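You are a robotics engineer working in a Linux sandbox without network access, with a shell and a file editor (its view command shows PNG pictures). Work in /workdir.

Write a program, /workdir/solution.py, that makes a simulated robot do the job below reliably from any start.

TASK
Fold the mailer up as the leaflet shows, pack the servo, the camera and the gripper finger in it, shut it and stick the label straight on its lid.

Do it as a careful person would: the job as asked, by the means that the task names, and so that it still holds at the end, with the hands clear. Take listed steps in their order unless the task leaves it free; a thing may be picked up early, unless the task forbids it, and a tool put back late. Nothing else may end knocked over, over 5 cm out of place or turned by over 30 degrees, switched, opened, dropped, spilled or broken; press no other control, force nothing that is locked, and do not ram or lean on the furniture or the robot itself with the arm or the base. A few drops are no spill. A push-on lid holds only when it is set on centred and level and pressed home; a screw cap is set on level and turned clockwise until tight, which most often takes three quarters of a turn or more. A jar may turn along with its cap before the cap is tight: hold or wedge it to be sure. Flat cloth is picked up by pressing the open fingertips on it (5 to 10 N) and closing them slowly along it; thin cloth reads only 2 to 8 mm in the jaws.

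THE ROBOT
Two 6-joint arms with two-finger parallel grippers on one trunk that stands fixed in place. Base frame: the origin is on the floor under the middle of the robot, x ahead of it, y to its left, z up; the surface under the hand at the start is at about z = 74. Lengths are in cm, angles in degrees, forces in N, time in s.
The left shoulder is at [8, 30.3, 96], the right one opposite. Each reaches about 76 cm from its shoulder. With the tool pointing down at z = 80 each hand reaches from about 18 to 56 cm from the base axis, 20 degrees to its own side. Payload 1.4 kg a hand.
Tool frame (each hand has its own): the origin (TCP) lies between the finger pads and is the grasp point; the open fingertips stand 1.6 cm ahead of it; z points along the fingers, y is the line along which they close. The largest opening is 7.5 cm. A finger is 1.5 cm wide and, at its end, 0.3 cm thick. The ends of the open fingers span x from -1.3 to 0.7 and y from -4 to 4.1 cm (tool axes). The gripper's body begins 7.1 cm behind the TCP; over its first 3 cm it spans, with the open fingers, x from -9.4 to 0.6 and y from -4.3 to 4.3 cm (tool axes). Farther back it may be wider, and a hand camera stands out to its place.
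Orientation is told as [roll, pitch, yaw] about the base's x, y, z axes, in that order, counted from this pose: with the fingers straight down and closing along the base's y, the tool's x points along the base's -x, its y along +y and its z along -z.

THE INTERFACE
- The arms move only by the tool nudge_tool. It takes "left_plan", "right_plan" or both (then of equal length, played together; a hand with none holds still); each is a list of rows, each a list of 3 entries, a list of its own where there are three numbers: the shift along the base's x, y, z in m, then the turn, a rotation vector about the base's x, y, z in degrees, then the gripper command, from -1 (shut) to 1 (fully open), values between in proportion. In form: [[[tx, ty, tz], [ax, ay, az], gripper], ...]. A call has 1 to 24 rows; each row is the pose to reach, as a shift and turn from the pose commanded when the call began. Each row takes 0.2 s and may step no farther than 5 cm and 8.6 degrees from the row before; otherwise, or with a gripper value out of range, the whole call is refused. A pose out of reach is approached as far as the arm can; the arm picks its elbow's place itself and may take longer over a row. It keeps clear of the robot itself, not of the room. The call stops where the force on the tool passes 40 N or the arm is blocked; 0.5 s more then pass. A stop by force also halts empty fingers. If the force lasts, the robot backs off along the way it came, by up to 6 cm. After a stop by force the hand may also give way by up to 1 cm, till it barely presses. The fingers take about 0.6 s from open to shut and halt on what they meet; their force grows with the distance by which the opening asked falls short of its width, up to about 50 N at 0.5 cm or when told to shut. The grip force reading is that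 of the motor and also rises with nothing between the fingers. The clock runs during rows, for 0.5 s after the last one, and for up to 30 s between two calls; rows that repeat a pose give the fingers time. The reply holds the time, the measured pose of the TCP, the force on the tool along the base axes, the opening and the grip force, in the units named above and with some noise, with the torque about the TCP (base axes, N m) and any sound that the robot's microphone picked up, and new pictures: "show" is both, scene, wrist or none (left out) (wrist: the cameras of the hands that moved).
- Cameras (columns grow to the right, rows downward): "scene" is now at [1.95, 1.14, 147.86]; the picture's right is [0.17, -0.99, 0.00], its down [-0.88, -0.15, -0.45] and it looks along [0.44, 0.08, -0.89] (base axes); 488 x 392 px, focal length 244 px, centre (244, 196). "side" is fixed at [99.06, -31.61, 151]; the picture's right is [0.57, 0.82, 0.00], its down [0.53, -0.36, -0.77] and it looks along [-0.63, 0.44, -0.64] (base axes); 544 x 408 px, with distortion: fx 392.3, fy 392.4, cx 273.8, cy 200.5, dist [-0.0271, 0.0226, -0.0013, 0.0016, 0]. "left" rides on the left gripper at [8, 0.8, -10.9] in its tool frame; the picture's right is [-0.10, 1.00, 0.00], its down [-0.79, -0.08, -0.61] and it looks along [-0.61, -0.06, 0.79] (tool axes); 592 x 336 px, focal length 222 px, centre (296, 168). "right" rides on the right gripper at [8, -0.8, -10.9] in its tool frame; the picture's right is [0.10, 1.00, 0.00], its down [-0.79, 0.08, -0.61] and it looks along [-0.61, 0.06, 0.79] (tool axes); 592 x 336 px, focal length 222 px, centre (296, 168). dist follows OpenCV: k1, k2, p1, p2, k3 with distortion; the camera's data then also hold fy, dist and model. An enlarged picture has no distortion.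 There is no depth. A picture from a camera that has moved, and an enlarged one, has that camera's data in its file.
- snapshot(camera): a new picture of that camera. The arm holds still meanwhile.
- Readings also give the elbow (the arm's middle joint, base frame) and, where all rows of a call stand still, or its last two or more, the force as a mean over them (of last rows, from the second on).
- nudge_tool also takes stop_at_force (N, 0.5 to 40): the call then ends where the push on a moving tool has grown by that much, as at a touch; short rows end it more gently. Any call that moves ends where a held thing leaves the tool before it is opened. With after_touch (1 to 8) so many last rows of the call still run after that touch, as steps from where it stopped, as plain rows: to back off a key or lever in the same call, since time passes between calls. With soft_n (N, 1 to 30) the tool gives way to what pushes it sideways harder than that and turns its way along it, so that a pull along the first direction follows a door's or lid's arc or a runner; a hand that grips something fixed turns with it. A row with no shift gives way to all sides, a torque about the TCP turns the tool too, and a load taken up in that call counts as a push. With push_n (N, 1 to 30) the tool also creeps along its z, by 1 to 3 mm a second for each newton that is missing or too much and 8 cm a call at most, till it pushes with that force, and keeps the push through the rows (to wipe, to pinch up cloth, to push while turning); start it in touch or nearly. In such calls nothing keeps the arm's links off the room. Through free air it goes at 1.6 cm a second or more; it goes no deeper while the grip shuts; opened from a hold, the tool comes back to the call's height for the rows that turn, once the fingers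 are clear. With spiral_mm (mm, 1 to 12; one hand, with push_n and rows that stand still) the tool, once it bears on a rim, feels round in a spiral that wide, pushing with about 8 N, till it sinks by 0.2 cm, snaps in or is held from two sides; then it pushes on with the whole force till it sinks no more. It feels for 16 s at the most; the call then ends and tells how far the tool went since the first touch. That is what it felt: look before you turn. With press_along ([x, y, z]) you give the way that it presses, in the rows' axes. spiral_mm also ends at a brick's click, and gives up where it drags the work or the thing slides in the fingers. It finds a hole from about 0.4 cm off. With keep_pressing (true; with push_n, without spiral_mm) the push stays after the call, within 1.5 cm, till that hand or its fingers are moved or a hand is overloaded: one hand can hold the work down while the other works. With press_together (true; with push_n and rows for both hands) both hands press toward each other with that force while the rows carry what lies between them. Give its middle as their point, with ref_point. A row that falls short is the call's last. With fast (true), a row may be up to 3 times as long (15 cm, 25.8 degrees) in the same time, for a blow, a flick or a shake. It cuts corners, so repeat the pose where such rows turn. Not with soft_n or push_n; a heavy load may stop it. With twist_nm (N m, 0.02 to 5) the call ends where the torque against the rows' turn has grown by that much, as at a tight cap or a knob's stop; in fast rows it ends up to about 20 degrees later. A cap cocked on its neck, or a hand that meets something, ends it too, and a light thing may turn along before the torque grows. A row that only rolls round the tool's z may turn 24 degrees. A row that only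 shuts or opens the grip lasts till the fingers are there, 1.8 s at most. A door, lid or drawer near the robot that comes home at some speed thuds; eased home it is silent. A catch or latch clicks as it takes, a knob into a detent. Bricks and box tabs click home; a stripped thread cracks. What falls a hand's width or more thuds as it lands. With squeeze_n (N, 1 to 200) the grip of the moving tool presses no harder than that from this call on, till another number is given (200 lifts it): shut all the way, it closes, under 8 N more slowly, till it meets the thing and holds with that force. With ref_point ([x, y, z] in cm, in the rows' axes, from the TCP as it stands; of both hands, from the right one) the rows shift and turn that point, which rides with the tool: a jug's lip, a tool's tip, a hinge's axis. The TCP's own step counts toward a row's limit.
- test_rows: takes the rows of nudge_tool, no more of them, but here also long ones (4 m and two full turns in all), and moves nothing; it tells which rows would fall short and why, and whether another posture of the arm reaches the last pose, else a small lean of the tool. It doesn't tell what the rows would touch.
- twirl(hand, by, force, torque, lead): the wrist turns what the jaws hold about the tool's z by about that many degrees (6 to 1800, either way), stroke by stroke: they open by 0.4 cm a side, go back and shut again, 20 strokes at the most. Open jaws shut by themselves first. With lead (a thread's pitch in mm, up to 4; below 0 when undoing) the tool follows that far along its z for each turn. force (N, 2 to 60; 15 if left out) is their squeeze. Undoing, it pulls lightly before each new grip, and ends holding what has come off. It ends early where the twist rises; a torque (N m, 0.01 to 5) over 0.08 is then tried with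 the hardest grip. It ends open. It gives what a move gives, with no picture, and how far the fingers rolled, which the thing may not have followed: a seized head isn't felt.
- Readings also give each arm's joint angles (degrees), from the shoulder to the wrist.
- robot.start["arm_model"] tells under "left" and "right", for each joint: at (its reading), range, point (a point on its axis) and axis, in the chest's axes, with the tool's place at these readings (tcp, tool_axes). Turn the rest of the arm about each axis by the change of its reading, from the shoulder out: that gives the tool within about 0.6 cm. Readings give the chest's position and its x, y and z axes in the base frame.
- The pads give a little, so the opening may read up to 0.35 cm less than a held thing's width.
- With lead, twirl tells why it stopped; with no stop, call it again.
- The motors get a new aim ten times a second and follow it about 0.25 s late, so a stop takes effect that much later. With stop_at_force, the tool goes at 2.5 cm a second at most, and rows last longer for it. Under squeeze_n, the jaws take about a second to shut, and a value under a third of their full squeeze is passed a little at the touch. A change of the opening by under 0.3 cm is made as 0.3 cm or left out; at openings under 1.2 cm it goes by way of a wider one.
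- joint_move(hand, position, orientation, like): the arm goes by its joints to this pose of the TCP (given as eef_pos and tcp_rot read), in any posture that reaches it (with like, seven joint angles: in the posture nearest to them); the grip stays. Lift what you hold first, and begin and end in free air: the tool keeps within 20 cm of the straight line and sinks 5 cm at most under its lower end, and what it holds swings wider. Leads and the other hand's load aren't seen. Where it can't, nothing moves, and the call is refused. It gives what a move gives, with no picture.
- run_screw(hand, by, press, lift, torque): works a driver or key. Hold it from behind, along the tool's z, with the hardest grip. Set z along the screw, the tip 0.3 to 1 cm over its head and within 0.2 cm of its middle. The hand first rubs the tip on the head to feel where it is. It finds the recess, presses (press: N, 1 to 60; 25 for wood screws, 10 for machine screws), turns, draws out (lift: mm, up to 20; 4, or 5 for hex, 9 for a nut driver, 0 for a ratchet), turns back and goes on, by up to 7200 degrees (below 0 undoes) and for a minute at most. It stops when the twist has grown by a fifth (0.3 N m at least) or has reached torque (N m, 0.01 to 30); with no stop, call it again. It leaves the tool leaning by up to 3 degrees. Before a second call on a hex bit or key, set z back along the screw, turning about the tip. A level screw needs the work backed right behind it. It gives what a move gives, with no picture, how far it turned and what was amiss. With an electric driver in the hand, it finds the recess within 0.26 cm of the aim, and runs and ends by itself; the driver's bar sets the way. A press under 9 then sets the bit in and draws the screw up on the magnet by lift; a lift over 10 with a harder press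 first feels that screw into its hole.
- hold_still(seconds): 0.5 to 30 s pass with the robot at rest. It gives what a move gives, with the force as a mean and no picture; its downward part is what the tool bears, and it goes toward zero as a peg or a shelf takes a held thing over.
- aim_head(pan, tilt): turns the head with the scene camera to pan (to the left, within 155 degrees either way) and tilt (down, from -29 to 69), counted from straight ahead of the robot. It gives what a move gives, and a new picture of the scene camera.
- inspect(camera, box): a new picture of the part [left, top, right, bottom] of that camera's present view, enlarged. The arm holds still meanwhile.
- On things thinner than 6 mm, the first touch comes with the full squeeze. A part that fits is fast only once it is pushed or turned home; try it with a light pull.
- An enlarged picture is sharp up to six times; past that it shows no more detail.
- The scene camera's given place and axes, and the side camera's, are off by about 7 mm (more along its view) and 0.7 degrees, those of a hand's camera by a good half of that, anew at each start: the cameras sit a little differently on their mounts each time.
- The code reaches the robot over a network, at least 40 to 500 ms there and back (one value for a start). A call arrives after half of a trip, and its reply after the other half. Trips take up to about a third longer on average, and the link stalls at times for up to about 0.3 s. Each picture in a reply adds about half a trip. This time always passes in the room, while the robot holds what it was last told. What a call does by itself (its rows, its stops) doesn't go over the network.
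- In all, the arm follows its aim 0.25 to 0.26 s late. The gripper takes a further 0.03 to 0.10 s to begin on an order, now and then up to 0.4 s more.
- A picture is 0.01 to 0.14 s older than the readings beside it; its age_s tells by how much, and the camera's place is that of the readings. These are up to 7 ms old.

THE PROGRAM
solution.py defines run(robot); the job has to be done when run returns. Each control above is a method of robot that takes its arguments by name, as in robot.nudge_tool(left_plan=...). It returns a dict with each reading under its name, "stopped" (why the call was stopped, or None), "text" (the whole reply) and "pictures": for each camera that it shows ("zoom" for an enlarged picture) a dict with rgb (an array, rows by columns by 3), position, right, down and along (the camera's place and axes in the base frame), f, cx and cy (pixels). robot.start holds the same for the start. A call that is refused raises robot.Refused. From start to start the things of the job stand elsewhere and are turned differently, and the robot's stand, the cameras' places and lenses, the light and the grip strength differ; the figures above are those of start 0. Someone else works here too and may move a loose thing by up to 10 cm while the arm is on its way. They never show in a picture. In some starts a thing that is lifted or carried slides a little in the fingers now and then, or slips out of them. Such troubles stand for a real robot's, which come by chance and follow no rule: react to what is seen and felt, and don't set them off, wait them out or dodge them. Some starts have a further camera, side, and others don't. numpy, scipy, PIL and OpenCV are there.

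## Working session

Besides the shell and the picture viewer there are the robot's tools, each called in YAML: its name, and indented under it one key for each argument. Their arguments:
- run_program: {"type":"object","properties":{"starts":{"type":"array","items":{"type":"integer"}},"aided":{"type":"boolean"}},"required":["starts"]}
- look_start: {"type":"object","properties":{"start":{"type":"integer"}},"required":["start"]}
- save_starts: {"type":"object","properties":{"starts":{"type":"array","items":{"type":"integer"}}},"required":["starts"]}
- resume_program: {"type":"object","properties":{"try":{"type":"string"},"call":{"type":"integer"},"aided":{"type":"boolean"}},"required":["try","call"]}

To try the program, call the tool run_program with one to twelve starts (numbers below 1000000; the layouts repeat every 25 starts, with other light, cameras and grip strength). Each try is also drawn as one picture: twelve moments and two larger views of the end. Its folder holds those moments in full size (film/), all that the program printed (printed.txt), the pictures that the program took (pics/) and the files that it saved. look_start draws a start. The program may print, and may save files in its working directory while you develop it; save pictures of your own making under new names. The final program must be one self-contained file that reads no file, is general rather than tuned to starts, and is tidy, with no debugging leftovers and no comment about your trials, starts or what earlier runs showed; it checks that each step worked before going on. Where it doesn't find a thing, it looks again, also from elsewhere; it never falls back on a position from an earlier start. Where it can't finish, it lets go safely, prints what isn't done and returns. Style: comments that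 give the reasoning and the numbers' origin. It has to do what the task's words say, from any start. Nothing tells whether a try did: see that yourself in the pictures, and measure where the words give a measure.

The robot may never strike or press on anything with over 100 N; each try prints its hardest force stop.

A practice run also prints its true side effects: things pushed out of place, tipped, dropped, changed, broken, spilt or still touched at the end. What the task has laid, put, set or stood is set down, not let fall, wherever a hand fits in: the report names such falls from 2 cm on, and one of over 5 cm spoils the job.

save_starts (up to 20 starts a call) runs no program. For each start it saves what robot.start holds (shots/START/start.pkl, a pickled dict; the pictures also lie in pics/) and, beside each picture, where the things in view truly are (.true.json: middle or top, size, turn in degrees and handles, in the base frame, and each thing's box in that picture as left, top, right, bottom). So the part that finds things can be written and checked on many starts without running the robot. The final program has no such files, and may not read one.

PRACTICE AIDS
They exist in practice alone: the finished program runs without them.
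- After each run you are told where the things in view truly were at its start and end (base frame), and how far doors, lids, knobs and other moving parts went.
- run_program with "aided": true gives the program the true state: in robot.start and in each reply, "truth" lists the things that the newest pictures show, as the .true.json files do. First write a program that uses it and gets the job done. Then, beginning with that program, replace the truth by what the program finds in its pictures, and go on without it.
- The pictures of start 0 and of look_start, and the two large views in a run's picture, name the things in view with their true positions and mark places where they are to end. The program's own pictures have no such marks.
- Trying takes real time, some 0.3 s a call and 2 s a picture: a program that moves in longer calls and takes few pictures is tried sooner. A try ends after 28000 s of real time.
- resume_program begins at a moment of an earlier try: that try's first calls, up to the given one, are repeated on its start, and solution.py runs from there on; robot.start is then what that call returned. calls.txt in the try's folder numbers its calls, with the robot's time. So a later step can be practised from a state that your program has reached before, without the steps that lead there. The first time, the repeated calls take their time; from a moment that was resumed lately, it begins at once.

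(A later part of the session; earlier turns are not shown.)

```bash
cd /workdir/src; cat p6.py
```

```text
# ---------------------------------------------------------------- packing, shutting, labelling

TRIES = 3           # for each step
LID_TOP = 6.9       # of the shut lid
# The right arm's postures, as joint angles, with its fingers level and with them pointing down.
WRIST_LEVEL, WRIST_DOWN = (10, 10, 140, -50, 12, 105), (20, 27, 99, 30, 70, -61)
LABEL_U = 2.5       # where the leaflet shows the label on the lid, its long side from front to back
# The right hand's lean outward and its roll on the label: the second way is for a feeder that
# stands so that the last joint would pass its end.
LABEL_HOLDS = [(0, 90), (10, -90)]


def on_lid(lid, back=0, lift=0):
    """A point `back` from the lid's front crease and `lift` over it, with the lid that far down from upright."""
    return vec(0, 6.15, 6.95) + (11.94 - back) * vec(0, -sin(lid), cos(lid)) + lift * vec(0, cos(lid), sin(lid))


def on_flap(lid, bend, radius):
    return on_lid(lid) + radius * vec(0, -sin(lid + bend), cos(lid + bend))


class Job(Folder):
    """Packs the box, shuts it and labels it."""

    label_in_hand, label_hold = False, LABEL_HOLDS[0]

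    def in_box(self, frame):
        return np.all(np.abs(apply(inv(self.M), frame[:3, 3])[:2]) < (9, 6))

    def pack(self, name):
        u = BERTHS[name][0]
        for _ in range(5):
            self.centre_box()
            self.find_spare(name, self.spares[name][:2, 3])
            if self.in_box(self.spares[name]):
                return
            way = self.packing_grip(name, self.spares[name])
            if way is None:
                self.set_aside(name, footprint(self.M, [box(-20, 20, -14, 14)]))
            elif self.take(name, way):
                break
        else:
            raise Failed(f'the {name} could not be taken')
        _, near, v = way

        def berth(side=u):
            return self.M @ flat(side, v, 0, CARD)

        # High up, the hand keeps away from the lid as far as the spare's front end allows.
        held = inv(grip_frame(name, np.eye(4), way[0]))
        front_end = v + min(apply(held, raised(outline, 0))[:, 1].min() for outline in SPARES[name]['outline'])
        offset = max(-2.5, -5 - front_end)
        # Low over the table for as long as can be; then over the side wall and in.
        # The way there leads round the lid's wing, from which even the hand's camera is clear at u = -31.
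        now = self.arms.aim['left']
        side, back, _ = apply(inv(self.M), now.T[:3, 3])
        around = [now.but(min(0, -31 - side) * self.M[:3, 0])] if back > -4 else []
        self.carry(around + [over(berth(u), near, 0, 3.5, -2) for u in (-26, -17)], swing=8)
        self.look()
        self.carry([over(berth(-16), near, 0, OVER_WALL, -2.5), over(berth(0.8 * u), near, 0, OVER_WALL, offset)])
        if self.look():
            self.carry(over(berth(0.8 * u), near, 0, OVER_WALL, offset))
        self.carry(over(berth(), near, 0, 3, 0.25 * offset), step=2.5)
        self.check_follows('left', most=1.2)
        gap = self.set_down(berth(), near)
        self.spares[name] = berth() @ held
        self.go(left=[over(berth(0.8 * u), near, gap, 9, -2.5), over(berth(-15), near, gap, 12, -4)])

    def check_packed(self):
        """All three must lie inside; one that is seen elsewhere on the table is packed again."""
        self.centre_box()
        view = self.zoom(self.M[:3, 3] + 2 * Z, 15)
        for name in SPARES:
            score, frame = spot_spare(view, name, self.M[:2, 3] - 11, self.M[:2, 3] + 11)
            if score < LIKELY or not self.in_box(frame):
                self.pack(name)

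    def wing(self, hand, bend, gap, back=0, push=0, lid=0, out=42):
        s = SIDE[hand]
        frame = self.M @ about(vec(0, 6.15, 6.95), U, lid)
        point = s * (8.72 + 4.4 * cos(bend)), 6.15 - 4.4 * sin(bend), 15.1
        return aim(frame, point, turn(Z, -s * bend) @ lean(hand, out, 0, 90), gap, tip=TCP).but(back=back, push=-push * Z)

    def bend_wings(self):
        """Both hands turn the wings in, and by them lower the lid till they enter the box."""
        self.go(**{h: self.at([SIDE[h] * 21, 2, 22], lean(h, 35, 0, 70), 3.5) for h in HANDS}, step=4.5, swing=8)
        self.approach(lambda: {h: self.wing(h, 0, 3.5, 7) for h in HANDS})
        self.both(self.wing, [(0, 3.5)])
        self.both(self.wing, [(0, 0)], hold=2)
        for hand in HANDS:
            self.check_grip(hand)
        self.both(self.wing, [(bend, 0, 0, 1) for bend in (20, 35, 55, 70, 82, 94)], step=1.5)
        self.folds.update(each('wing', 90))
        self.both(self.wing, [(94, 0, 0, 2.5, lid) for lid in (5, 10, 15, 20, 25, 30, 34, 38)], step=1.5)
        self.folds['lid'] = 38
        self.check_follows(*HANDS)

    def backstop(self, push=0, off=0, z=4.8, u=1):
        """The left hand behind the back wall, which keeps the box from sliding away."""
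        return self.at([u, 6.75 + off, z], lean('left', 54, -14, 90), 0, [0, -push, 0])

    def get_behind(self):
        if apart(self.arms.aim['left'].T, self.backstop().T)[0] > 2:
            self.go(left=[self.at([-16, 8, 12], lean('left', 38, -3, 80), 0), self.backstop(0, 2.2, 8, -3), self.backstop(0, 1.5)])
        self.go(left=self.backstop(0, 0.1), step=1)

    def bend_flap(self):
        """The right hand takes the tuck flap from the side and bends it down; the left lets go of its wing."""
        def flap(lid, bend, gap, back=0, push=(0, 0)):
            along = vec(0, -sin(lid + bend), cos(lid + bend))
            dip = np.interp(lid + bend, [38, 65, 100], [4.5, 3, 1.5])
            R = turn(Z, -1.5 * back) @ tool(vec(-cos(dip), 0, -sin(dip)), along)
            return self.at(on_flap(lid, bend, 3.6) + (8.3 + back) * U, R, gap, [0, push[0], -push[1]], TCP)

        def let_go(hand):
            self.go(**{hand: self.wing(hand, 90, 1.5, lid=38)}, hold=1)
            self.go(**{hand: self.wing(hand, 90, 1.5, 3.3, lid=38, out=34)})

        self.go(right=self.wing('right', 91, 0, lid=38), left=self.wing('left', 93, 0, push=5, lid=38))
        let_go('right')
        self.go(right=self.at([16, -7, 15], lean('right', 25, 50, 20), 3))
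        self.go(right=self.arms.by_joints('right', flap(38, 0, 3, 6), WRIST_LEVEL))
        self.go(right=flap(38, 0, 3))
        self.pinch('right', flap(38, 0, 0))
        self.go(right=flap(38, 0, 0, push=(0, 1)), left=self.wing('left', 91, 0, lid=38))
        let_go('left')
        self.go(left=self.at([-16, -7, 14], lean('left', 25, 45, 25), 3))
        self.get_behind()
        for lid, bend, push in ((40, 22, 2), (42, 50, 2), (42, 75, 2), (42, 104, 2), (40, 75, 1), (38, 52, 0)):
            self.go(right=flap(lid, bend, 0, push=(push, push / 2)), left=self.backstop(0.8 * push),
                    step=1.5, hold=1, trim=0.6)
        self.check_grip('right')
        self.go(right=flap(37, 49, 2.5), left=self.backstop(0, 0.3), hold=2)
        self.go(right=flap(37, 49, 2.5, 8))
        self.folds.update(lid=35, flap=46)

    def look_at_lid(self):
        """The lid stands edge on to the scene camera, so the right hand looks from the side.

        Tells whether the flap's tip is behind the front wall.
        """
        self.go(right=self.arms.by_joints('right', self.at([21, -4, 19], lean('right', 14, 12, 90), 7.5), WRIST_DOWN))
        self.look()
        self.folds = likeliest_folds(self.snap('right'), self.M, self.folds, {'lid': (24, 90), 'flap': (12, 126)})
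        tip = on_flap(self.folds['lid'], self.folds['flap'], 6.16)
        return tip[1] > -7 and tip[2] < 8

    def tuck_flap(self):
        """One finger on the flap and one on the lid steer the flap behind the front wall."""
        def astride(lid, bend, radius=4.3, lift=0, push=(0, 0), more=0):
            lower = on_flap(lid, bend, radius) + (0.14 + more) * vec(0, cos(lid + bend), sin(lid + bend))
            span = on_lid(lid, 2.6, 0.14 + lift + more) - lower
            gap, near = min(7.5, norm(span)), max(12, heading(span[1:]))
            return self.at(lower + vec(1, gap / 2 * cos(near), gap / 2 * sin(near)), lean('right', 12, near, 90),
                           gap, [0, push[0], -push[1]])

        for _ in range(3):
            if self.look_at_lid():
                return
            lid, bend = self.folds['lid'], self.folds['flap']
            if lid > 58:
                raise Failed('the flap lies outside the front wall')
            self.get_behind()
            self.go(right=astride(lid, bend, lift=2).but(back=5))
            self.go(right=astride(lid, bend, lift=2).but(back=1), trim=0.6)
            for low, flap, *more in ((38, 50, 4.3, 2, (0, 0.5)), (41, 65, 4.3, 1.5, (0.5, 1.5)),
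                                     (44, 80, 4.3, 0.8, (1.5, 2.5)), (46, 95, 4.3, 0.3, (2.5, 2.5)),
                                     (48, 108, 4.3, 0, (3, 2.5)), (51, 118, 4.3, 0, (2.5, 2.5)), (58, 118, 4.2, 0, (2, 3)),
                                     (64, 116, 3.9, 0, (2, 3)), (70, 112, 3.3, 0, (2, 3))):
                self.go(right=astride(max(low, lid), flap, *more), left=self.backstop(0.6 * more[2][0]),
                        step=0.7, hold=1, trim=0.6)
            self.go(right=astride(70, 112, 3.3, more=0.8), left=self.backstop(0, 0.5), hold=2)
            self.go(right=astride(70, 112, 3.3, more=1.5).but(back=5, shift=6 * Z))
            self.folds.update(lid=64, flap=108)
        raise Failed('the flap does not go behind the front wall')

    def press_lid(self):
        def finger(lid, push, lift=0):
            return self.at(on_lid(lid, 2, 0) + vec(1, 0, 0.2 + lift), lean('right', 20, 10, 90), 0, [0, 0, -push])

        lid = self.folds['lid']
        self.get_behind()
        self.go(right=[finger(lid, 0, 6), finger(lid, 0, 1)], left=self.backstop(0, 0.5))
        self.go(right=[finger(max(lid, low), push) for low, push in ((72, 2), (80, 4), (88, 6), (90, 15))], step=0.7, hold=2)
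        self.folds.update(lid=90, flap=90)
        shut = self.arms.miss('right')[2] < 0.4
        self.go(right=[finger(90, 0), finger(90, 0, 6)], left=[self.backstop(0, 1), self.backstop(0, 1.5, 10, -5)], ramp=5)
        self.go(left=self.at([-19, -4, 17], lean('left', 20, 20, 70), 2), step=4.5)
        if not (self.look_at_lid() and shut and self.folds['lid'] > 83):
            raise Failed('the lid is not shut')
        self.folds.update(lid=90, flap=90)

    def label_fingers(self, frame, v, z, near, gap=0):
        """The tip of the right hand's lower finger at v and z in `frame`."""
        out, roll = self.label_hold
        return aim(frame, vec(0, v, z) + gap / 2 * vec(0, cos(near), sin(near)), lean('right', out, near, roll), gap)

    def take_label(self):
        """The lower finger lifts the label's free end; then the fingers shut on it and peel it off."""
        def low(v, z, gap):
            return self.label_fingers(self.label, v, z, 33, gap)

        if self.label_in_hand:
            return
        for _ in range(3):
            self.find_label()
            for self.label_hold in LABEL_HOLDS + LABEL_HOLDS[:1]:
                if self.reaches('right', low(-2.3, 0.6, 0)):
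                    break
            self.go(right=[low(-6, 11, 4), low(-6.5, 4, 4)], step=4.5, swing=8, hold=1)
            # The hand's own camera tells where the label lies to the fingers, also in height.
            seen, share = fit_label(self.snap('right'), self.label, 0.03)
            if share > 0.4:
                break
            self.go(right=low(-6, 11, 4))
            self.park('right')
        else:
            raise Failed('the hand\'s camera does not see the label')
        self.label = seen
        self.go(right=low(-5.4, -1.3, 4))
        self.go(right=low(-5.2, -1.3, 4), trim=0.8)
        self.go(right=low(-3.65, -1.3, 4), step=0.5, trim=0.6)
        # The free end swings up about a line near v = -1.3, till it lies along the finger's pad.
        self.go(right=[low(v, z, 4) for v, z in ((-3.25, -0.55), (-2.9, 0), (-2.35, 0.6))], step=0.3, trim=0.6)
        self.go(right=[low(-2.35, 0.6, gap) for gap in (3.3, 2.6, 2, 1.4, 0.8, 0)], hold=2, trim=0.3)
        self.go(right=[low(v, z, 0) for v, z in ((-2, 1.7), (-1.3, 3), (-0.3, 4.5), (0.5, 6))], step=0.5)
        self.label_in_hand = True
        self.go(right=low(0.5, 10, 0), step=1.5)

    def stick_label(self):
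        """Lays the label's far end on the lid, pins it there with the left hand, lets go and dabs it down."""
        def holding(v, z, gap=0, near=68):
            return self.label_fingers(self.M @ pose([LABEL_U, 0, LID_TOP]) @ amend, v, z, near, gap)

        def dab(v, z, push=0, u=LABEL_U):
            return self.at([u, v, LID_TOP + z], lean('left', 30, -5, 90), 0, [0, 0, -push])

        amend = np.eye(4)
        self.go(right=self.label_fingers(self.M @ pose(18 * U), -3, 18, 45))
        self.look()
        self.approach(lambda: dict(right=holding(-1.8, 6), left=dab(5, 7, u=-11)))
        for _ in range(3):
            self.go(right=holding(-1.8, 4.6), trim=0.8, hold=1)
            # The label may lie askew in the fingers. It hangs by 29 degrees, its middle 2.4 from the fingertips.
            straight = self.M @ pose([LABEL_U, -1.8, LID_TOP + 4.6], turn(U, -29)) @ pose([0, 2.4, 0])
            seen, share = spot_held_label(self.zoom(straight[:3, 3], 10), straight)
            if share < 0.3:
                self.label_in_hand = False
                raise Failed('the label is not in the hand')
            u, _, yaw = place(inv(self.M) @ seen)
            if abs(u - LABEL_U) < 0.5 and abs(yaw) < 1.5:
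                break
            amend = flat(0, 0, -yaw, 0) @ pose([LABEL_U - u, 0, 0]) @ amend
        for v, z in ((-1.75, 2.4), (-2.05, 1.3), (-2.15, 0.6)):
            self.go(right=holding(v, z), step=0.4, trim=0.6)
        self.go(left=[dab(5, 7, u=-5), dab(3, 3), dab(3, 0.5)], step=2)
        self.go(left=dab(3, 0, 4), step=0.3, hold=1)
        self.label_in_hand = False
        self.go(right=holding(-2.15, 0.6, 1), hold=2)
        # On the way back the wrist rises, to pass over the robot's own beam.
        self.go(right=[holding(-3.2, 0.7, 1, 66), holding(-5.5, 0.9, 1, 59)], step=0.5)
        self.go(right=self.label_fingers(self.M @ pose(12 * U), -7, 13, 50, 1), step=2)
        # Wiping would drag the box along.
        last = 3
        for v in (0.5, -1.5, -3.2):
            self.go(left=[dab(last, 1), dab(v, 1), dab(v, 0, 6)], step=1, ramp=3, hold=1)
            last = v
        self.go(left=[dab(last, 0), dab(last, 5), dab(0, 9, u=-15)])
        self.park()
        frame, share = fit_label(self.zoom(apply(self.M, [0, 0, LID_TOP]), 13), self.M @ pose([LABEL_U, 0, LID_TOP]), 0.003)
        if share < 0.4:
            raise Failed('the label is not on the lid')

    def back_off(self):
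        """Takes all force off, puts back a spare that is held, and draws both hands back along their fingers."""
        for hand in HANDS:
            self.arms.aim[hand] = Aim(self.arms.true(hand), self.arms.aim[hand].gap)
        with suppress(Failed):
            self.put_back()
        for hand in HANDS:
            now = self.arms.aim[hand]
            gap = 0 if hand == 'right' and self.label_in_hand else min(7.5, self.arms.gap(hand) + 1.2)
            with suppress(Failed):
                self.go(**{hand: now.but(gap=gap)}, hold=2, options=dict(squeeze_n=200))
        for hand in HANDS:
            now = self.arms.aim[hand]
            for way in (now.but(back=5), now.but(back=5, shift=6 * Z)) if now.T[2, 3] < TABLE + 20 else ():
                with suppress(Failed):
                    self.go(**{hand: way})
        with suppress(Failed):
            self.park()

    def steps(self):
        """What is to be done, each with the moves that do it. A step that fails is begun anew."""
        return [('measuring the blank', [self.calibrate]), ('finding the things', [self.survey]),
                ('laying the blank straight', [self.lay_straight, self.calibrate_in_place, self.lay_straight]),
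                ('bending the inner walls', [self.bend_inner_walls]),
                ('raising the front wall', [self.lift_front_wall, self.raise_front_wall]),
                *((f'folding the {h} front ear', [partial(self.fold_front_ear, h)]) for h in HANDS[::-1]),
                *((f'folding the {h} back ear', [partial(self.fold_back_ear, h)]) for h in HANDS),
                ('folding the right side', [self.raise_back_wall, partial(self.fold_side, 'right'), self.change_holder]),
                ('folding the left side', [self.hold_right_wall, partial(self.fold_side, 'left'), self.slide_box]),
                *((f'packing the {name}', [partial(self.pack, name)]) for name in SPARES),
                ('checking what is packed', [self.check_packed]),
                ('bending the wings', [self.bend_wings]), ('bending the flap', [self.bend_flap]),
                ('shutting the lid', [self.tuck_flap, self.press_lid]), ('sticking the label on', [self.take_label, self.stick_label])]


def run(robot):
    job = Job(robot)
    steps = job.steps()
    for done, (what, moves) in enumerate(steps):
        for _ in range(TRIES):
            try:
                for move in moves:
                    move()
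                break
            except (Failed, robot.Refused) as trouble:
                print(f'Trouble in {what}: {trouble}.')
                with suppress(robot.Refused):
                    job.back_off()
        else:
            print('Not done: ' + ', '.join(what for what, _ in steps[done:]) + '.')
            return
    print('The mailer is folded, packed, shut and labelled.')
```

```bash
cd /workdir/src; cat p0.py p1.py
```

```text
"""Folds a mailer, packs three spares in it, shuts it and labels its lid.

Lengths are in cm, angles in degrees and forces in N. Most poses are given in the mailer's
frame: u to its right, v to its back (toward the lid), z up from the table.
"""
import copy
import itertools
from contextlib import suppress
from functools import partial

import cv2
import numpy as np
from scipy.ndimage import map_coordinates
from scipy.optimize import least_squares
from scipy.spatial.distance import cdist
from scipy.spatial.transform import Rotation

HANDS = ('left', 'right')
SIDE = {'left': -1, 'right': 1}
OTHER = {'left': 'right', 'right': 'left'}
U, V, Z = np.eye(3)
TABLE = 74.0


class Failed(Exception):
    """A step did not work."""


class Stopped(Failed):
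    """The robot ended a move early: it was blocked or overloaded."""


class Dropped(Failed):
    """What a hand carried has left its fingers."""


# ---------------------------------------------------------------- geometry

def vec(*values):
    return np.array(values, float)


def norm(v):
    return float(np.linalg.norm(v))


def unit(v):
    return np.asarray(v, float) / norm(v)


def sin(angle):
    return np.sin(np.radians(angle))


def cos(angle):
    return np.cos(np.radians(angle))


def heading(v):
    return float(np.degrees(np.arctan2(v[1], v[0])))


def wrap(angle, period=360):
    return (angle + period / 2) % period - period / 2


def from_rotvec(v):
    return cv2.Rodrigues(np.radians(np.asarray(v, float)))[0]


def rotvec(R):
    return np.degrees(Rotation.from_matrix(R).as_rotvec())


def turn(axis, angle):
    return from_rotvec(unit(axis) * angle)


def pose(p, R=np.eye(3)):
    T = np.eye(4)
    T[:3, :3], T[:3, 3] = R, p
    return T


def flat(x, y, yaw, z=TABLE):
    return pose([x, y, z], turn(Z, yaw))


def place(T):
    """x, y and yaw of a frame that lies flat."""
    return vec(T[0, 3], T[1, 3], heading(T[:, 0]))


def inv(T):
    return pose(-T[:3, :3].T @ T[:3, 3], T[:3, :3].T)


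def apply(T, p):
    return np.asarray(p, float) @ T[:3, :3].T + T[:3, 3]


def about(point, axis, angle):
    R = turn(axis, angle)
    return pose(point - R @ point, R)


def apart(A, B):
    """The distance and the angle between two poses."""
    return norm(A[:3, 3] - B[:3, 3]), norm(rotvec(A[:3, :3] @ B[:3, :3].T))


def between(A, B, share):
    return pose(A[:3, 3] + share * (B[:3, 3] - A[:3, 3]),
                from_rotvec(share * rotvec(B[:3, :3] @ A[:3, :3].T)) @ A[:3, :3])


def tool(z, x):
    """The tool's axes, given the way that the fingers point and the camera's side."""
    z = unit(z)
    x = unit(x - z * (x @ z))
    return np.c_[x, np.cross(z, x), z]


def lean(hand, out=0, near=0, roll=0):
    """Fingers down, the wrist leaning outward by `out` and toward the robot by `near`.

    At roll 0 the hand's camera is on the robot's side and the jaws close along u;
    at roll 90 the camera is on the outer side and they close along v.
    """
    s = SIDE[hand]
    return turn(U, near) @ turn(V, s * out) @ turn(Z, s * roll) @ tool(-Z, -V)


# ---------------------------------------------------------------- arms

TIP = vec(0, 0, 1.6)    # between the fingertips, in the tool's frame
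TCP = vec(0, 0, 0)
# The joints are springs with friction: their stiffness (N m/rad) and how far they trail
# a command (degrees), from how the readings follow the commands.
STIFFNESS = vec(80, 80, 80, 10, 10, 10)
TRAIL = vec(0.21, 0.65, 0.42, 0.3, 0.38, 0.36)
JOINTS = [0, 1, 3, 4, 5, 6]    # the third reading belongs to no joint
# Each joint keeps this far from its ends, and the elbow from being stretched straight.
RESERVE = np.array([(4, -4), (4, -4), (20, -4), (4, -4), (4, -4), (4, -4)])
MOST_LAG = 7.6    # the robot takes an arm for blocked when a large joint lags by 10 degrees


class Chain:
    """One arm's kinematics, from robot.start['arm_model']."""

    def __init__(self, model, chest):
        self.at = np.array(model['at'])[JOINTS]
        self.range = np.array(model['range'])[JOINTS]
        self.point = np.array(model['point'])[JOINTS] + chest
        self.axis = np.array([unit(model['axis'][i]) for i in JOINTS])
        u, _, vt = np.linalg.svd(np.array(model['tool_axes']).T)
        self.tool = pose(np.array(model['tcp']) + chest, u @ vt)

    def bent(self, offset, base):
        """The same arm with `offset` added to its joints' readings and its foot moved by `base`."""
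        chain = copy.copy(self)
        chain.at, chain.tool = self.at - offset, base @ self.tool
        chain.point, chain.axis = apply(base, self.point), self.axis @ base[:3, :3].T
        return chain

    def links(self, q):
        """The tool's pose, and a point on each joint's axis with its direction."""
        T = np.eye(4)
        points, axes = np.empty((6, 3)), np.empty((6, 3))
        for i in range(6):
            points[i], axes[i] = apply(T, self.point[i]), T[:3, :3] @ self.axis[i]
            R = from_rotvec(self.axis[i] * (q[i] - self.at[i]))
            T = T @ pose(self.point[i] - R @ self.point[i], R)
        return T @ self.tool, points, axes

    def forward(self, q):
        return self.links(q)[0]

    def solve(self, T, q, rounds=40, tip=TCP, lever=15):
        """Damped least squares from q on, with a turn counted as the shift that it gives at `lever`.

        Also tells whether T is reached, to 1 mm.
        """
        low, high = (self.range + RESERVE).T
        q = np.clip(q, low, high)
        for _ in range(rounds):
            now, points, axes = self.links(q)
            swing = cv2.Rodrigues(T[:3, :3] @ now[:3, :3].T)[0].ravel()
            error = np.r_[apply(T, tip) - apply(now, tip), lever * swing]
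            J = np.c_[np.cross(axes, apply(now, tip) - points), lever * axes].T
            for _ in range(3):
                step = np.degrees(np.linalg.solve(J.T @ J + 0.5 * np.eye(6), J.T @ error))
                stuck = (q <= low) & (step < 0) | (q >= high) & (step > 0)
                if not stuck.any():
                    break
                J[:, stuck] = 0
            q = np.clip(q + step * 25 / max(25, np.abs(step).max()), low, high)
            if np.abs(step).max() < 0.02:
                break
        return q, norm(error) < 0.1

    def nearest(self, T, q, tip):
        """Joint angles for T; at the end of its reach the tool leans about `tip` as little as it must."""
        q, reached = self.solve(T, q, tip=tip)
        if not reached:
            q = self.solve(T, q, tip=tip, lever=1.5)[0]
            off, angle = apart(self.forward(q) @ pose(tip), T @ pose(tip))
            if off > 0.3 or angle > 22:
                raise Failed('a pose is out of reach')
        return q


class Aim:
    """Where a tool is truly to be, its opening, and the push that it is to give at `tip`."""

    def __init__(self, T, gap, push=(0, 0, 0), tip=TIP):
        self.T, self.gap, self.push, self.tip = T, gap, np.array(push, float), tip

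    def but(self, shift=(0, 0, 0), back=0, gap=None, push=None):
        """The same aim, shifted in the base frame or drawn back along the fingers."""
        return Aim(pose(shift - back * self.T[:3, 2]) @ self.T, self.gap if gap is None else gap,
                   self.push if push is None else push, self.tip)


def aim(frame, point, R, gap, push=(0, 0, 0), tip=TIP):
    """The aim that puts the tool's point `tip` at `point`, all given in `frame`."""
    return Aim(frame @ pose(np.array(point, float) - R @ tip, R), gap, frame[:3, :3] @ push, tip)


class Arms:
    """Turns true poses and pushes into rows for nudge_tool."""

    def __init__(self, robot):
        self.robot, self.reply = robot, robot.start
        chest = np.array(robot.start['chest position'])
        self.model = {h: Chain(robot.start['arm_model'][h], chest) for h in HANDS}
        self.chain = dict(self.model)                   # the arms as they truly are
        self.trail = {h: np.zeros(6) for h in HANDS}    # -1 to 1: the way each joint last went
        self.bias = {h: np.zeros(3) for h in HANDS}
        self.sent = {h: self.read(h) for h in HANDS}    # the poses last commanded
        self.aim = {h: Aim(self.true(h), self.gap(h)) for h in HANDS}
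        self.heard = ''

    def call(self, name, **arguments):
        reply = getattr(self.robot, name)(**arguments)
        if 'left_eef_pos' in reply:
            self.reply = reply
        self.heard += ''.join(t for t in reply['text'].split('\n') if t.startswith('heard'))
        return reply

    def gap(self, hand):
        return self.reply[hand + '_finger_gap']

    def force(self, hand):
        return np.array(self.reply[hand + '_ft_force'])

    def angles(self, hand):
        return np.array(self.reply[hand + '_joint angles'])[JOINTS]

    def read(self, hand):
        R = Rotation.from_euler('xyz', self.reply[hand + '_tcp_rot'], degrees=True).as_matrix()
        return pose(self.reply[hand + '_eef_pos'], R @ np.diag([-1, 1, -1]))

    def correction(self, hand):
        """Takes a pose that rides on the hand from where it is read to where it truly is."""
        q = self.angles(hand)
        return self.chain[hand].forward(q) @ inv(self.model[hand].forward(q))

    def true(self, hand):
        return self.correction(hand) @ self.read(hand)

    def miss(self, hand):
        """By how much the working point of the tool is off its aim."""
        wanted = self.aim[hand]
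        return apply(self.true(hand), wanted.tip) - apply(wanted.T, wanted.tip)

    def restart(self, *hands):
        """A stop leaves the command up to 1.5 cm from where the hand is read; joint_move sets it there."""
        for hand in hands:
            self.sent[hand] = self.read(hand)
            with suppress(self.robot.Refused):
                self.call('joint_move', hand=hand, position=list(self.reply[hand + '_eef_pos']),
                          orientation=list(self.reply[hand + '_tcp_rot']), like=list(self.reply[hand + '_joint angles']))
            self.aim[hand] = Aim(self.true(hand), self.aim[hand].gap)

    def command(self, hand, wanted, q0, trail):
        """The pose to ask for: ahead of the aim by what the push and the friction take."""
        chain = self.chain[hand]
        q = chain.nearest(pose(self.bias[hand]) @ wanted.T, q0, wanted.tip)
        now, points, axes = chain.links(q)
        torque = np.cross(axes, apply(now, wanted.tip) - points) @ wanted.push / 100
        lag = np.degrees(torque / STIFFNESS)
        lag *= MOST_LAG / max(MOST_LAG, *np.abs(lag[:3]))
        trail = np.clip(trail + (q - q0) / 0.25, -1, 1)
        return self.model[hand].forward(np.clip(q + lag + TRAIL * trail, *(chain.range + RESERVE / 2).T)), q, trail

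    def plan(self, paths, step, swing, ramp):
        """Rows (command, aim, trail) by hand; the hands pass their waypoints together."""
        last, trail = dict(self.aim), dict(self.trail)
        q = {h: self.chain[h].solve(last[h].T, self.angles(h), tip=last[h].tip, lever=1.5)[0] for h in paths}
        rows = {h: [] for h in paths}
        for i in range(max(map(len, paths.values()))):
            goals = {h: path[min(i, len(path) - 1)] for h, path in paths.items()}
            count = 1
            for h, goal in goals.items():
                way = max(np.divide(apart(goal.T, last[h].T), (step, swing)))
                load = norm(goal.push - last[h].push) / ramp
                count = max(count, int(np.ceil(max(load, way + load * (0.3 if way > 1 else 1)) - 1e-6)))
            for h, goal in goals.items():
                for share in np.arange(1, count + 1) / count:
                    mid = Aim(between(last[h].T, goal.T, share), goal.gap,
                              last[h].push + share * (goal.push - last[h].push), goal.tip)
                    asked, q[h], trail[h] = self.command(h, mid, q[h], trail[h])
                    rows[h].append((asked, mid, trail[h]))
                last[h] = goal
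        return rows

    def shorten(self, rows):
        """Halves the rows that pass nudge_tool's limits of 5 cm and 8.6 degrees."""
        i = 0
        while i < len(next(iter(rows.values()))):
            before = {h: r[i - 1][0] if i else self.sent[h] for h, r in rows.items()}
            if any(max(np.divide(apart(r[i][0], before[h]), (4.8, 8.4))) > 1 for h, r in rows.items()):
                for h, r in rows.items():
                    r.insert(i, (between(before[h], r[i][0], 0.5),) + r[i][1:])
            else:
                i += 1

    def row(self, hand, asked, gap):
        sent = self.sent[hand]
        return [((asked[:3, 3] - sent[:3, 3]) / 100).tolist(),
                rotvec(asked[:3, :3] @ sent[:3, :3].T).tolist(), float(np.clip(gap / 3.75 - 1, -1, 1))]

    def go(self, step=3.0, swing=7.0, ramp=2.0, hold=0, trim=0, carrying=False, options=None, **paths):
        """Moves the hands through their aims.

        step, swing and ramp bound the shift, the turn and the change of push from row to row;
        `hold` more rows stand still at the end; `trim` is the share of the present miss
        that is made up for on top of the last call's share.
        """
        paths = {h: p if isinstance(p, list) else [p] for h, p in paths.items()}
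        for h in paths:
            self.bias[h] = np.clip(self.bias[h] - trim * self.miss(h), -1.5, 1.5) if trim else np.zeros(3)
        rows = self.plan(paths, step, swing, ramp)
        rows = {h: r + [r[-1]] * hold for h, r in rows.items()}
        for _ in range(40):
            self.shorten(rows)
            plans = {h + '_plan': [self.row(h, asked, mid.gap) for asked, mid, _ in r[:24]]
                     for h, r in rows.items()}
            reply = self.call('nudge_tool', **plans, **(options or {}))
            stop = reply['stopped'] or ('out of reach' if 'out of reach' in reply['text'] else '')
            if 'held thing left' in stop and not carrying:
                # Card that slides from between the fingers ends a call too: go on from that row.
                rows = {h: r[int(stop.split('row ')[1].split()[0]) - 1:] for h, r in rows.items()}
                count = len(next(iter(rows.values())))
                for h in HANDS:
                    rows.setdefault(h, [(self.sent[h], self.aim[h], self.trail[h])] * count)
                self.restart(*HANDS)
                continue
            if stop:
                self.restart(*(rows if 'out of reach' in stop else HANDS))
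                raise (Dropped if 'held thing left' in stop else Stopped)(f'a move ended early: {stop}')
            for h, r in rows.items():
                self.sent[h], self.aim[h], self.trail[h] = r[:24][-1]
            for h in rows:
                # So far from its command a hand bears 12 N or more, unless the robot has backed it off.
                if apart(self.sent[h], self.read(h))[0] > 7 and norm(self.force(h)) < 6:
                    self.restart(h)
                    raise Stopped(f'the {h} hand was overloaded')
            rows = {h: r[24:] for h, r in rows.items()}
            if not any(rows.values()):
                return reply
        raise Failed('a move was stopped again and again')

    def by_joints(self, hand, goal, like=None):
        """Waypoints that turn all joints evenly, which passes the wrist's straight pose well."""
        chain = self.chain[hand]
        q0 = chain.solve(self.aim[hand].T, self.angles(hand))[0]
        q1 = chain.nearest(goal.T, q0 if like is None else like, goal.tip)
        count = int(np.abs(q1 - q0).max() / 6) + 1
        return [Aim(chain.forward(q0 + (q1 - q0) * i / count), goal.gap, tip=goal.tip)
                for i in range(1, count)] + [goal]
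```

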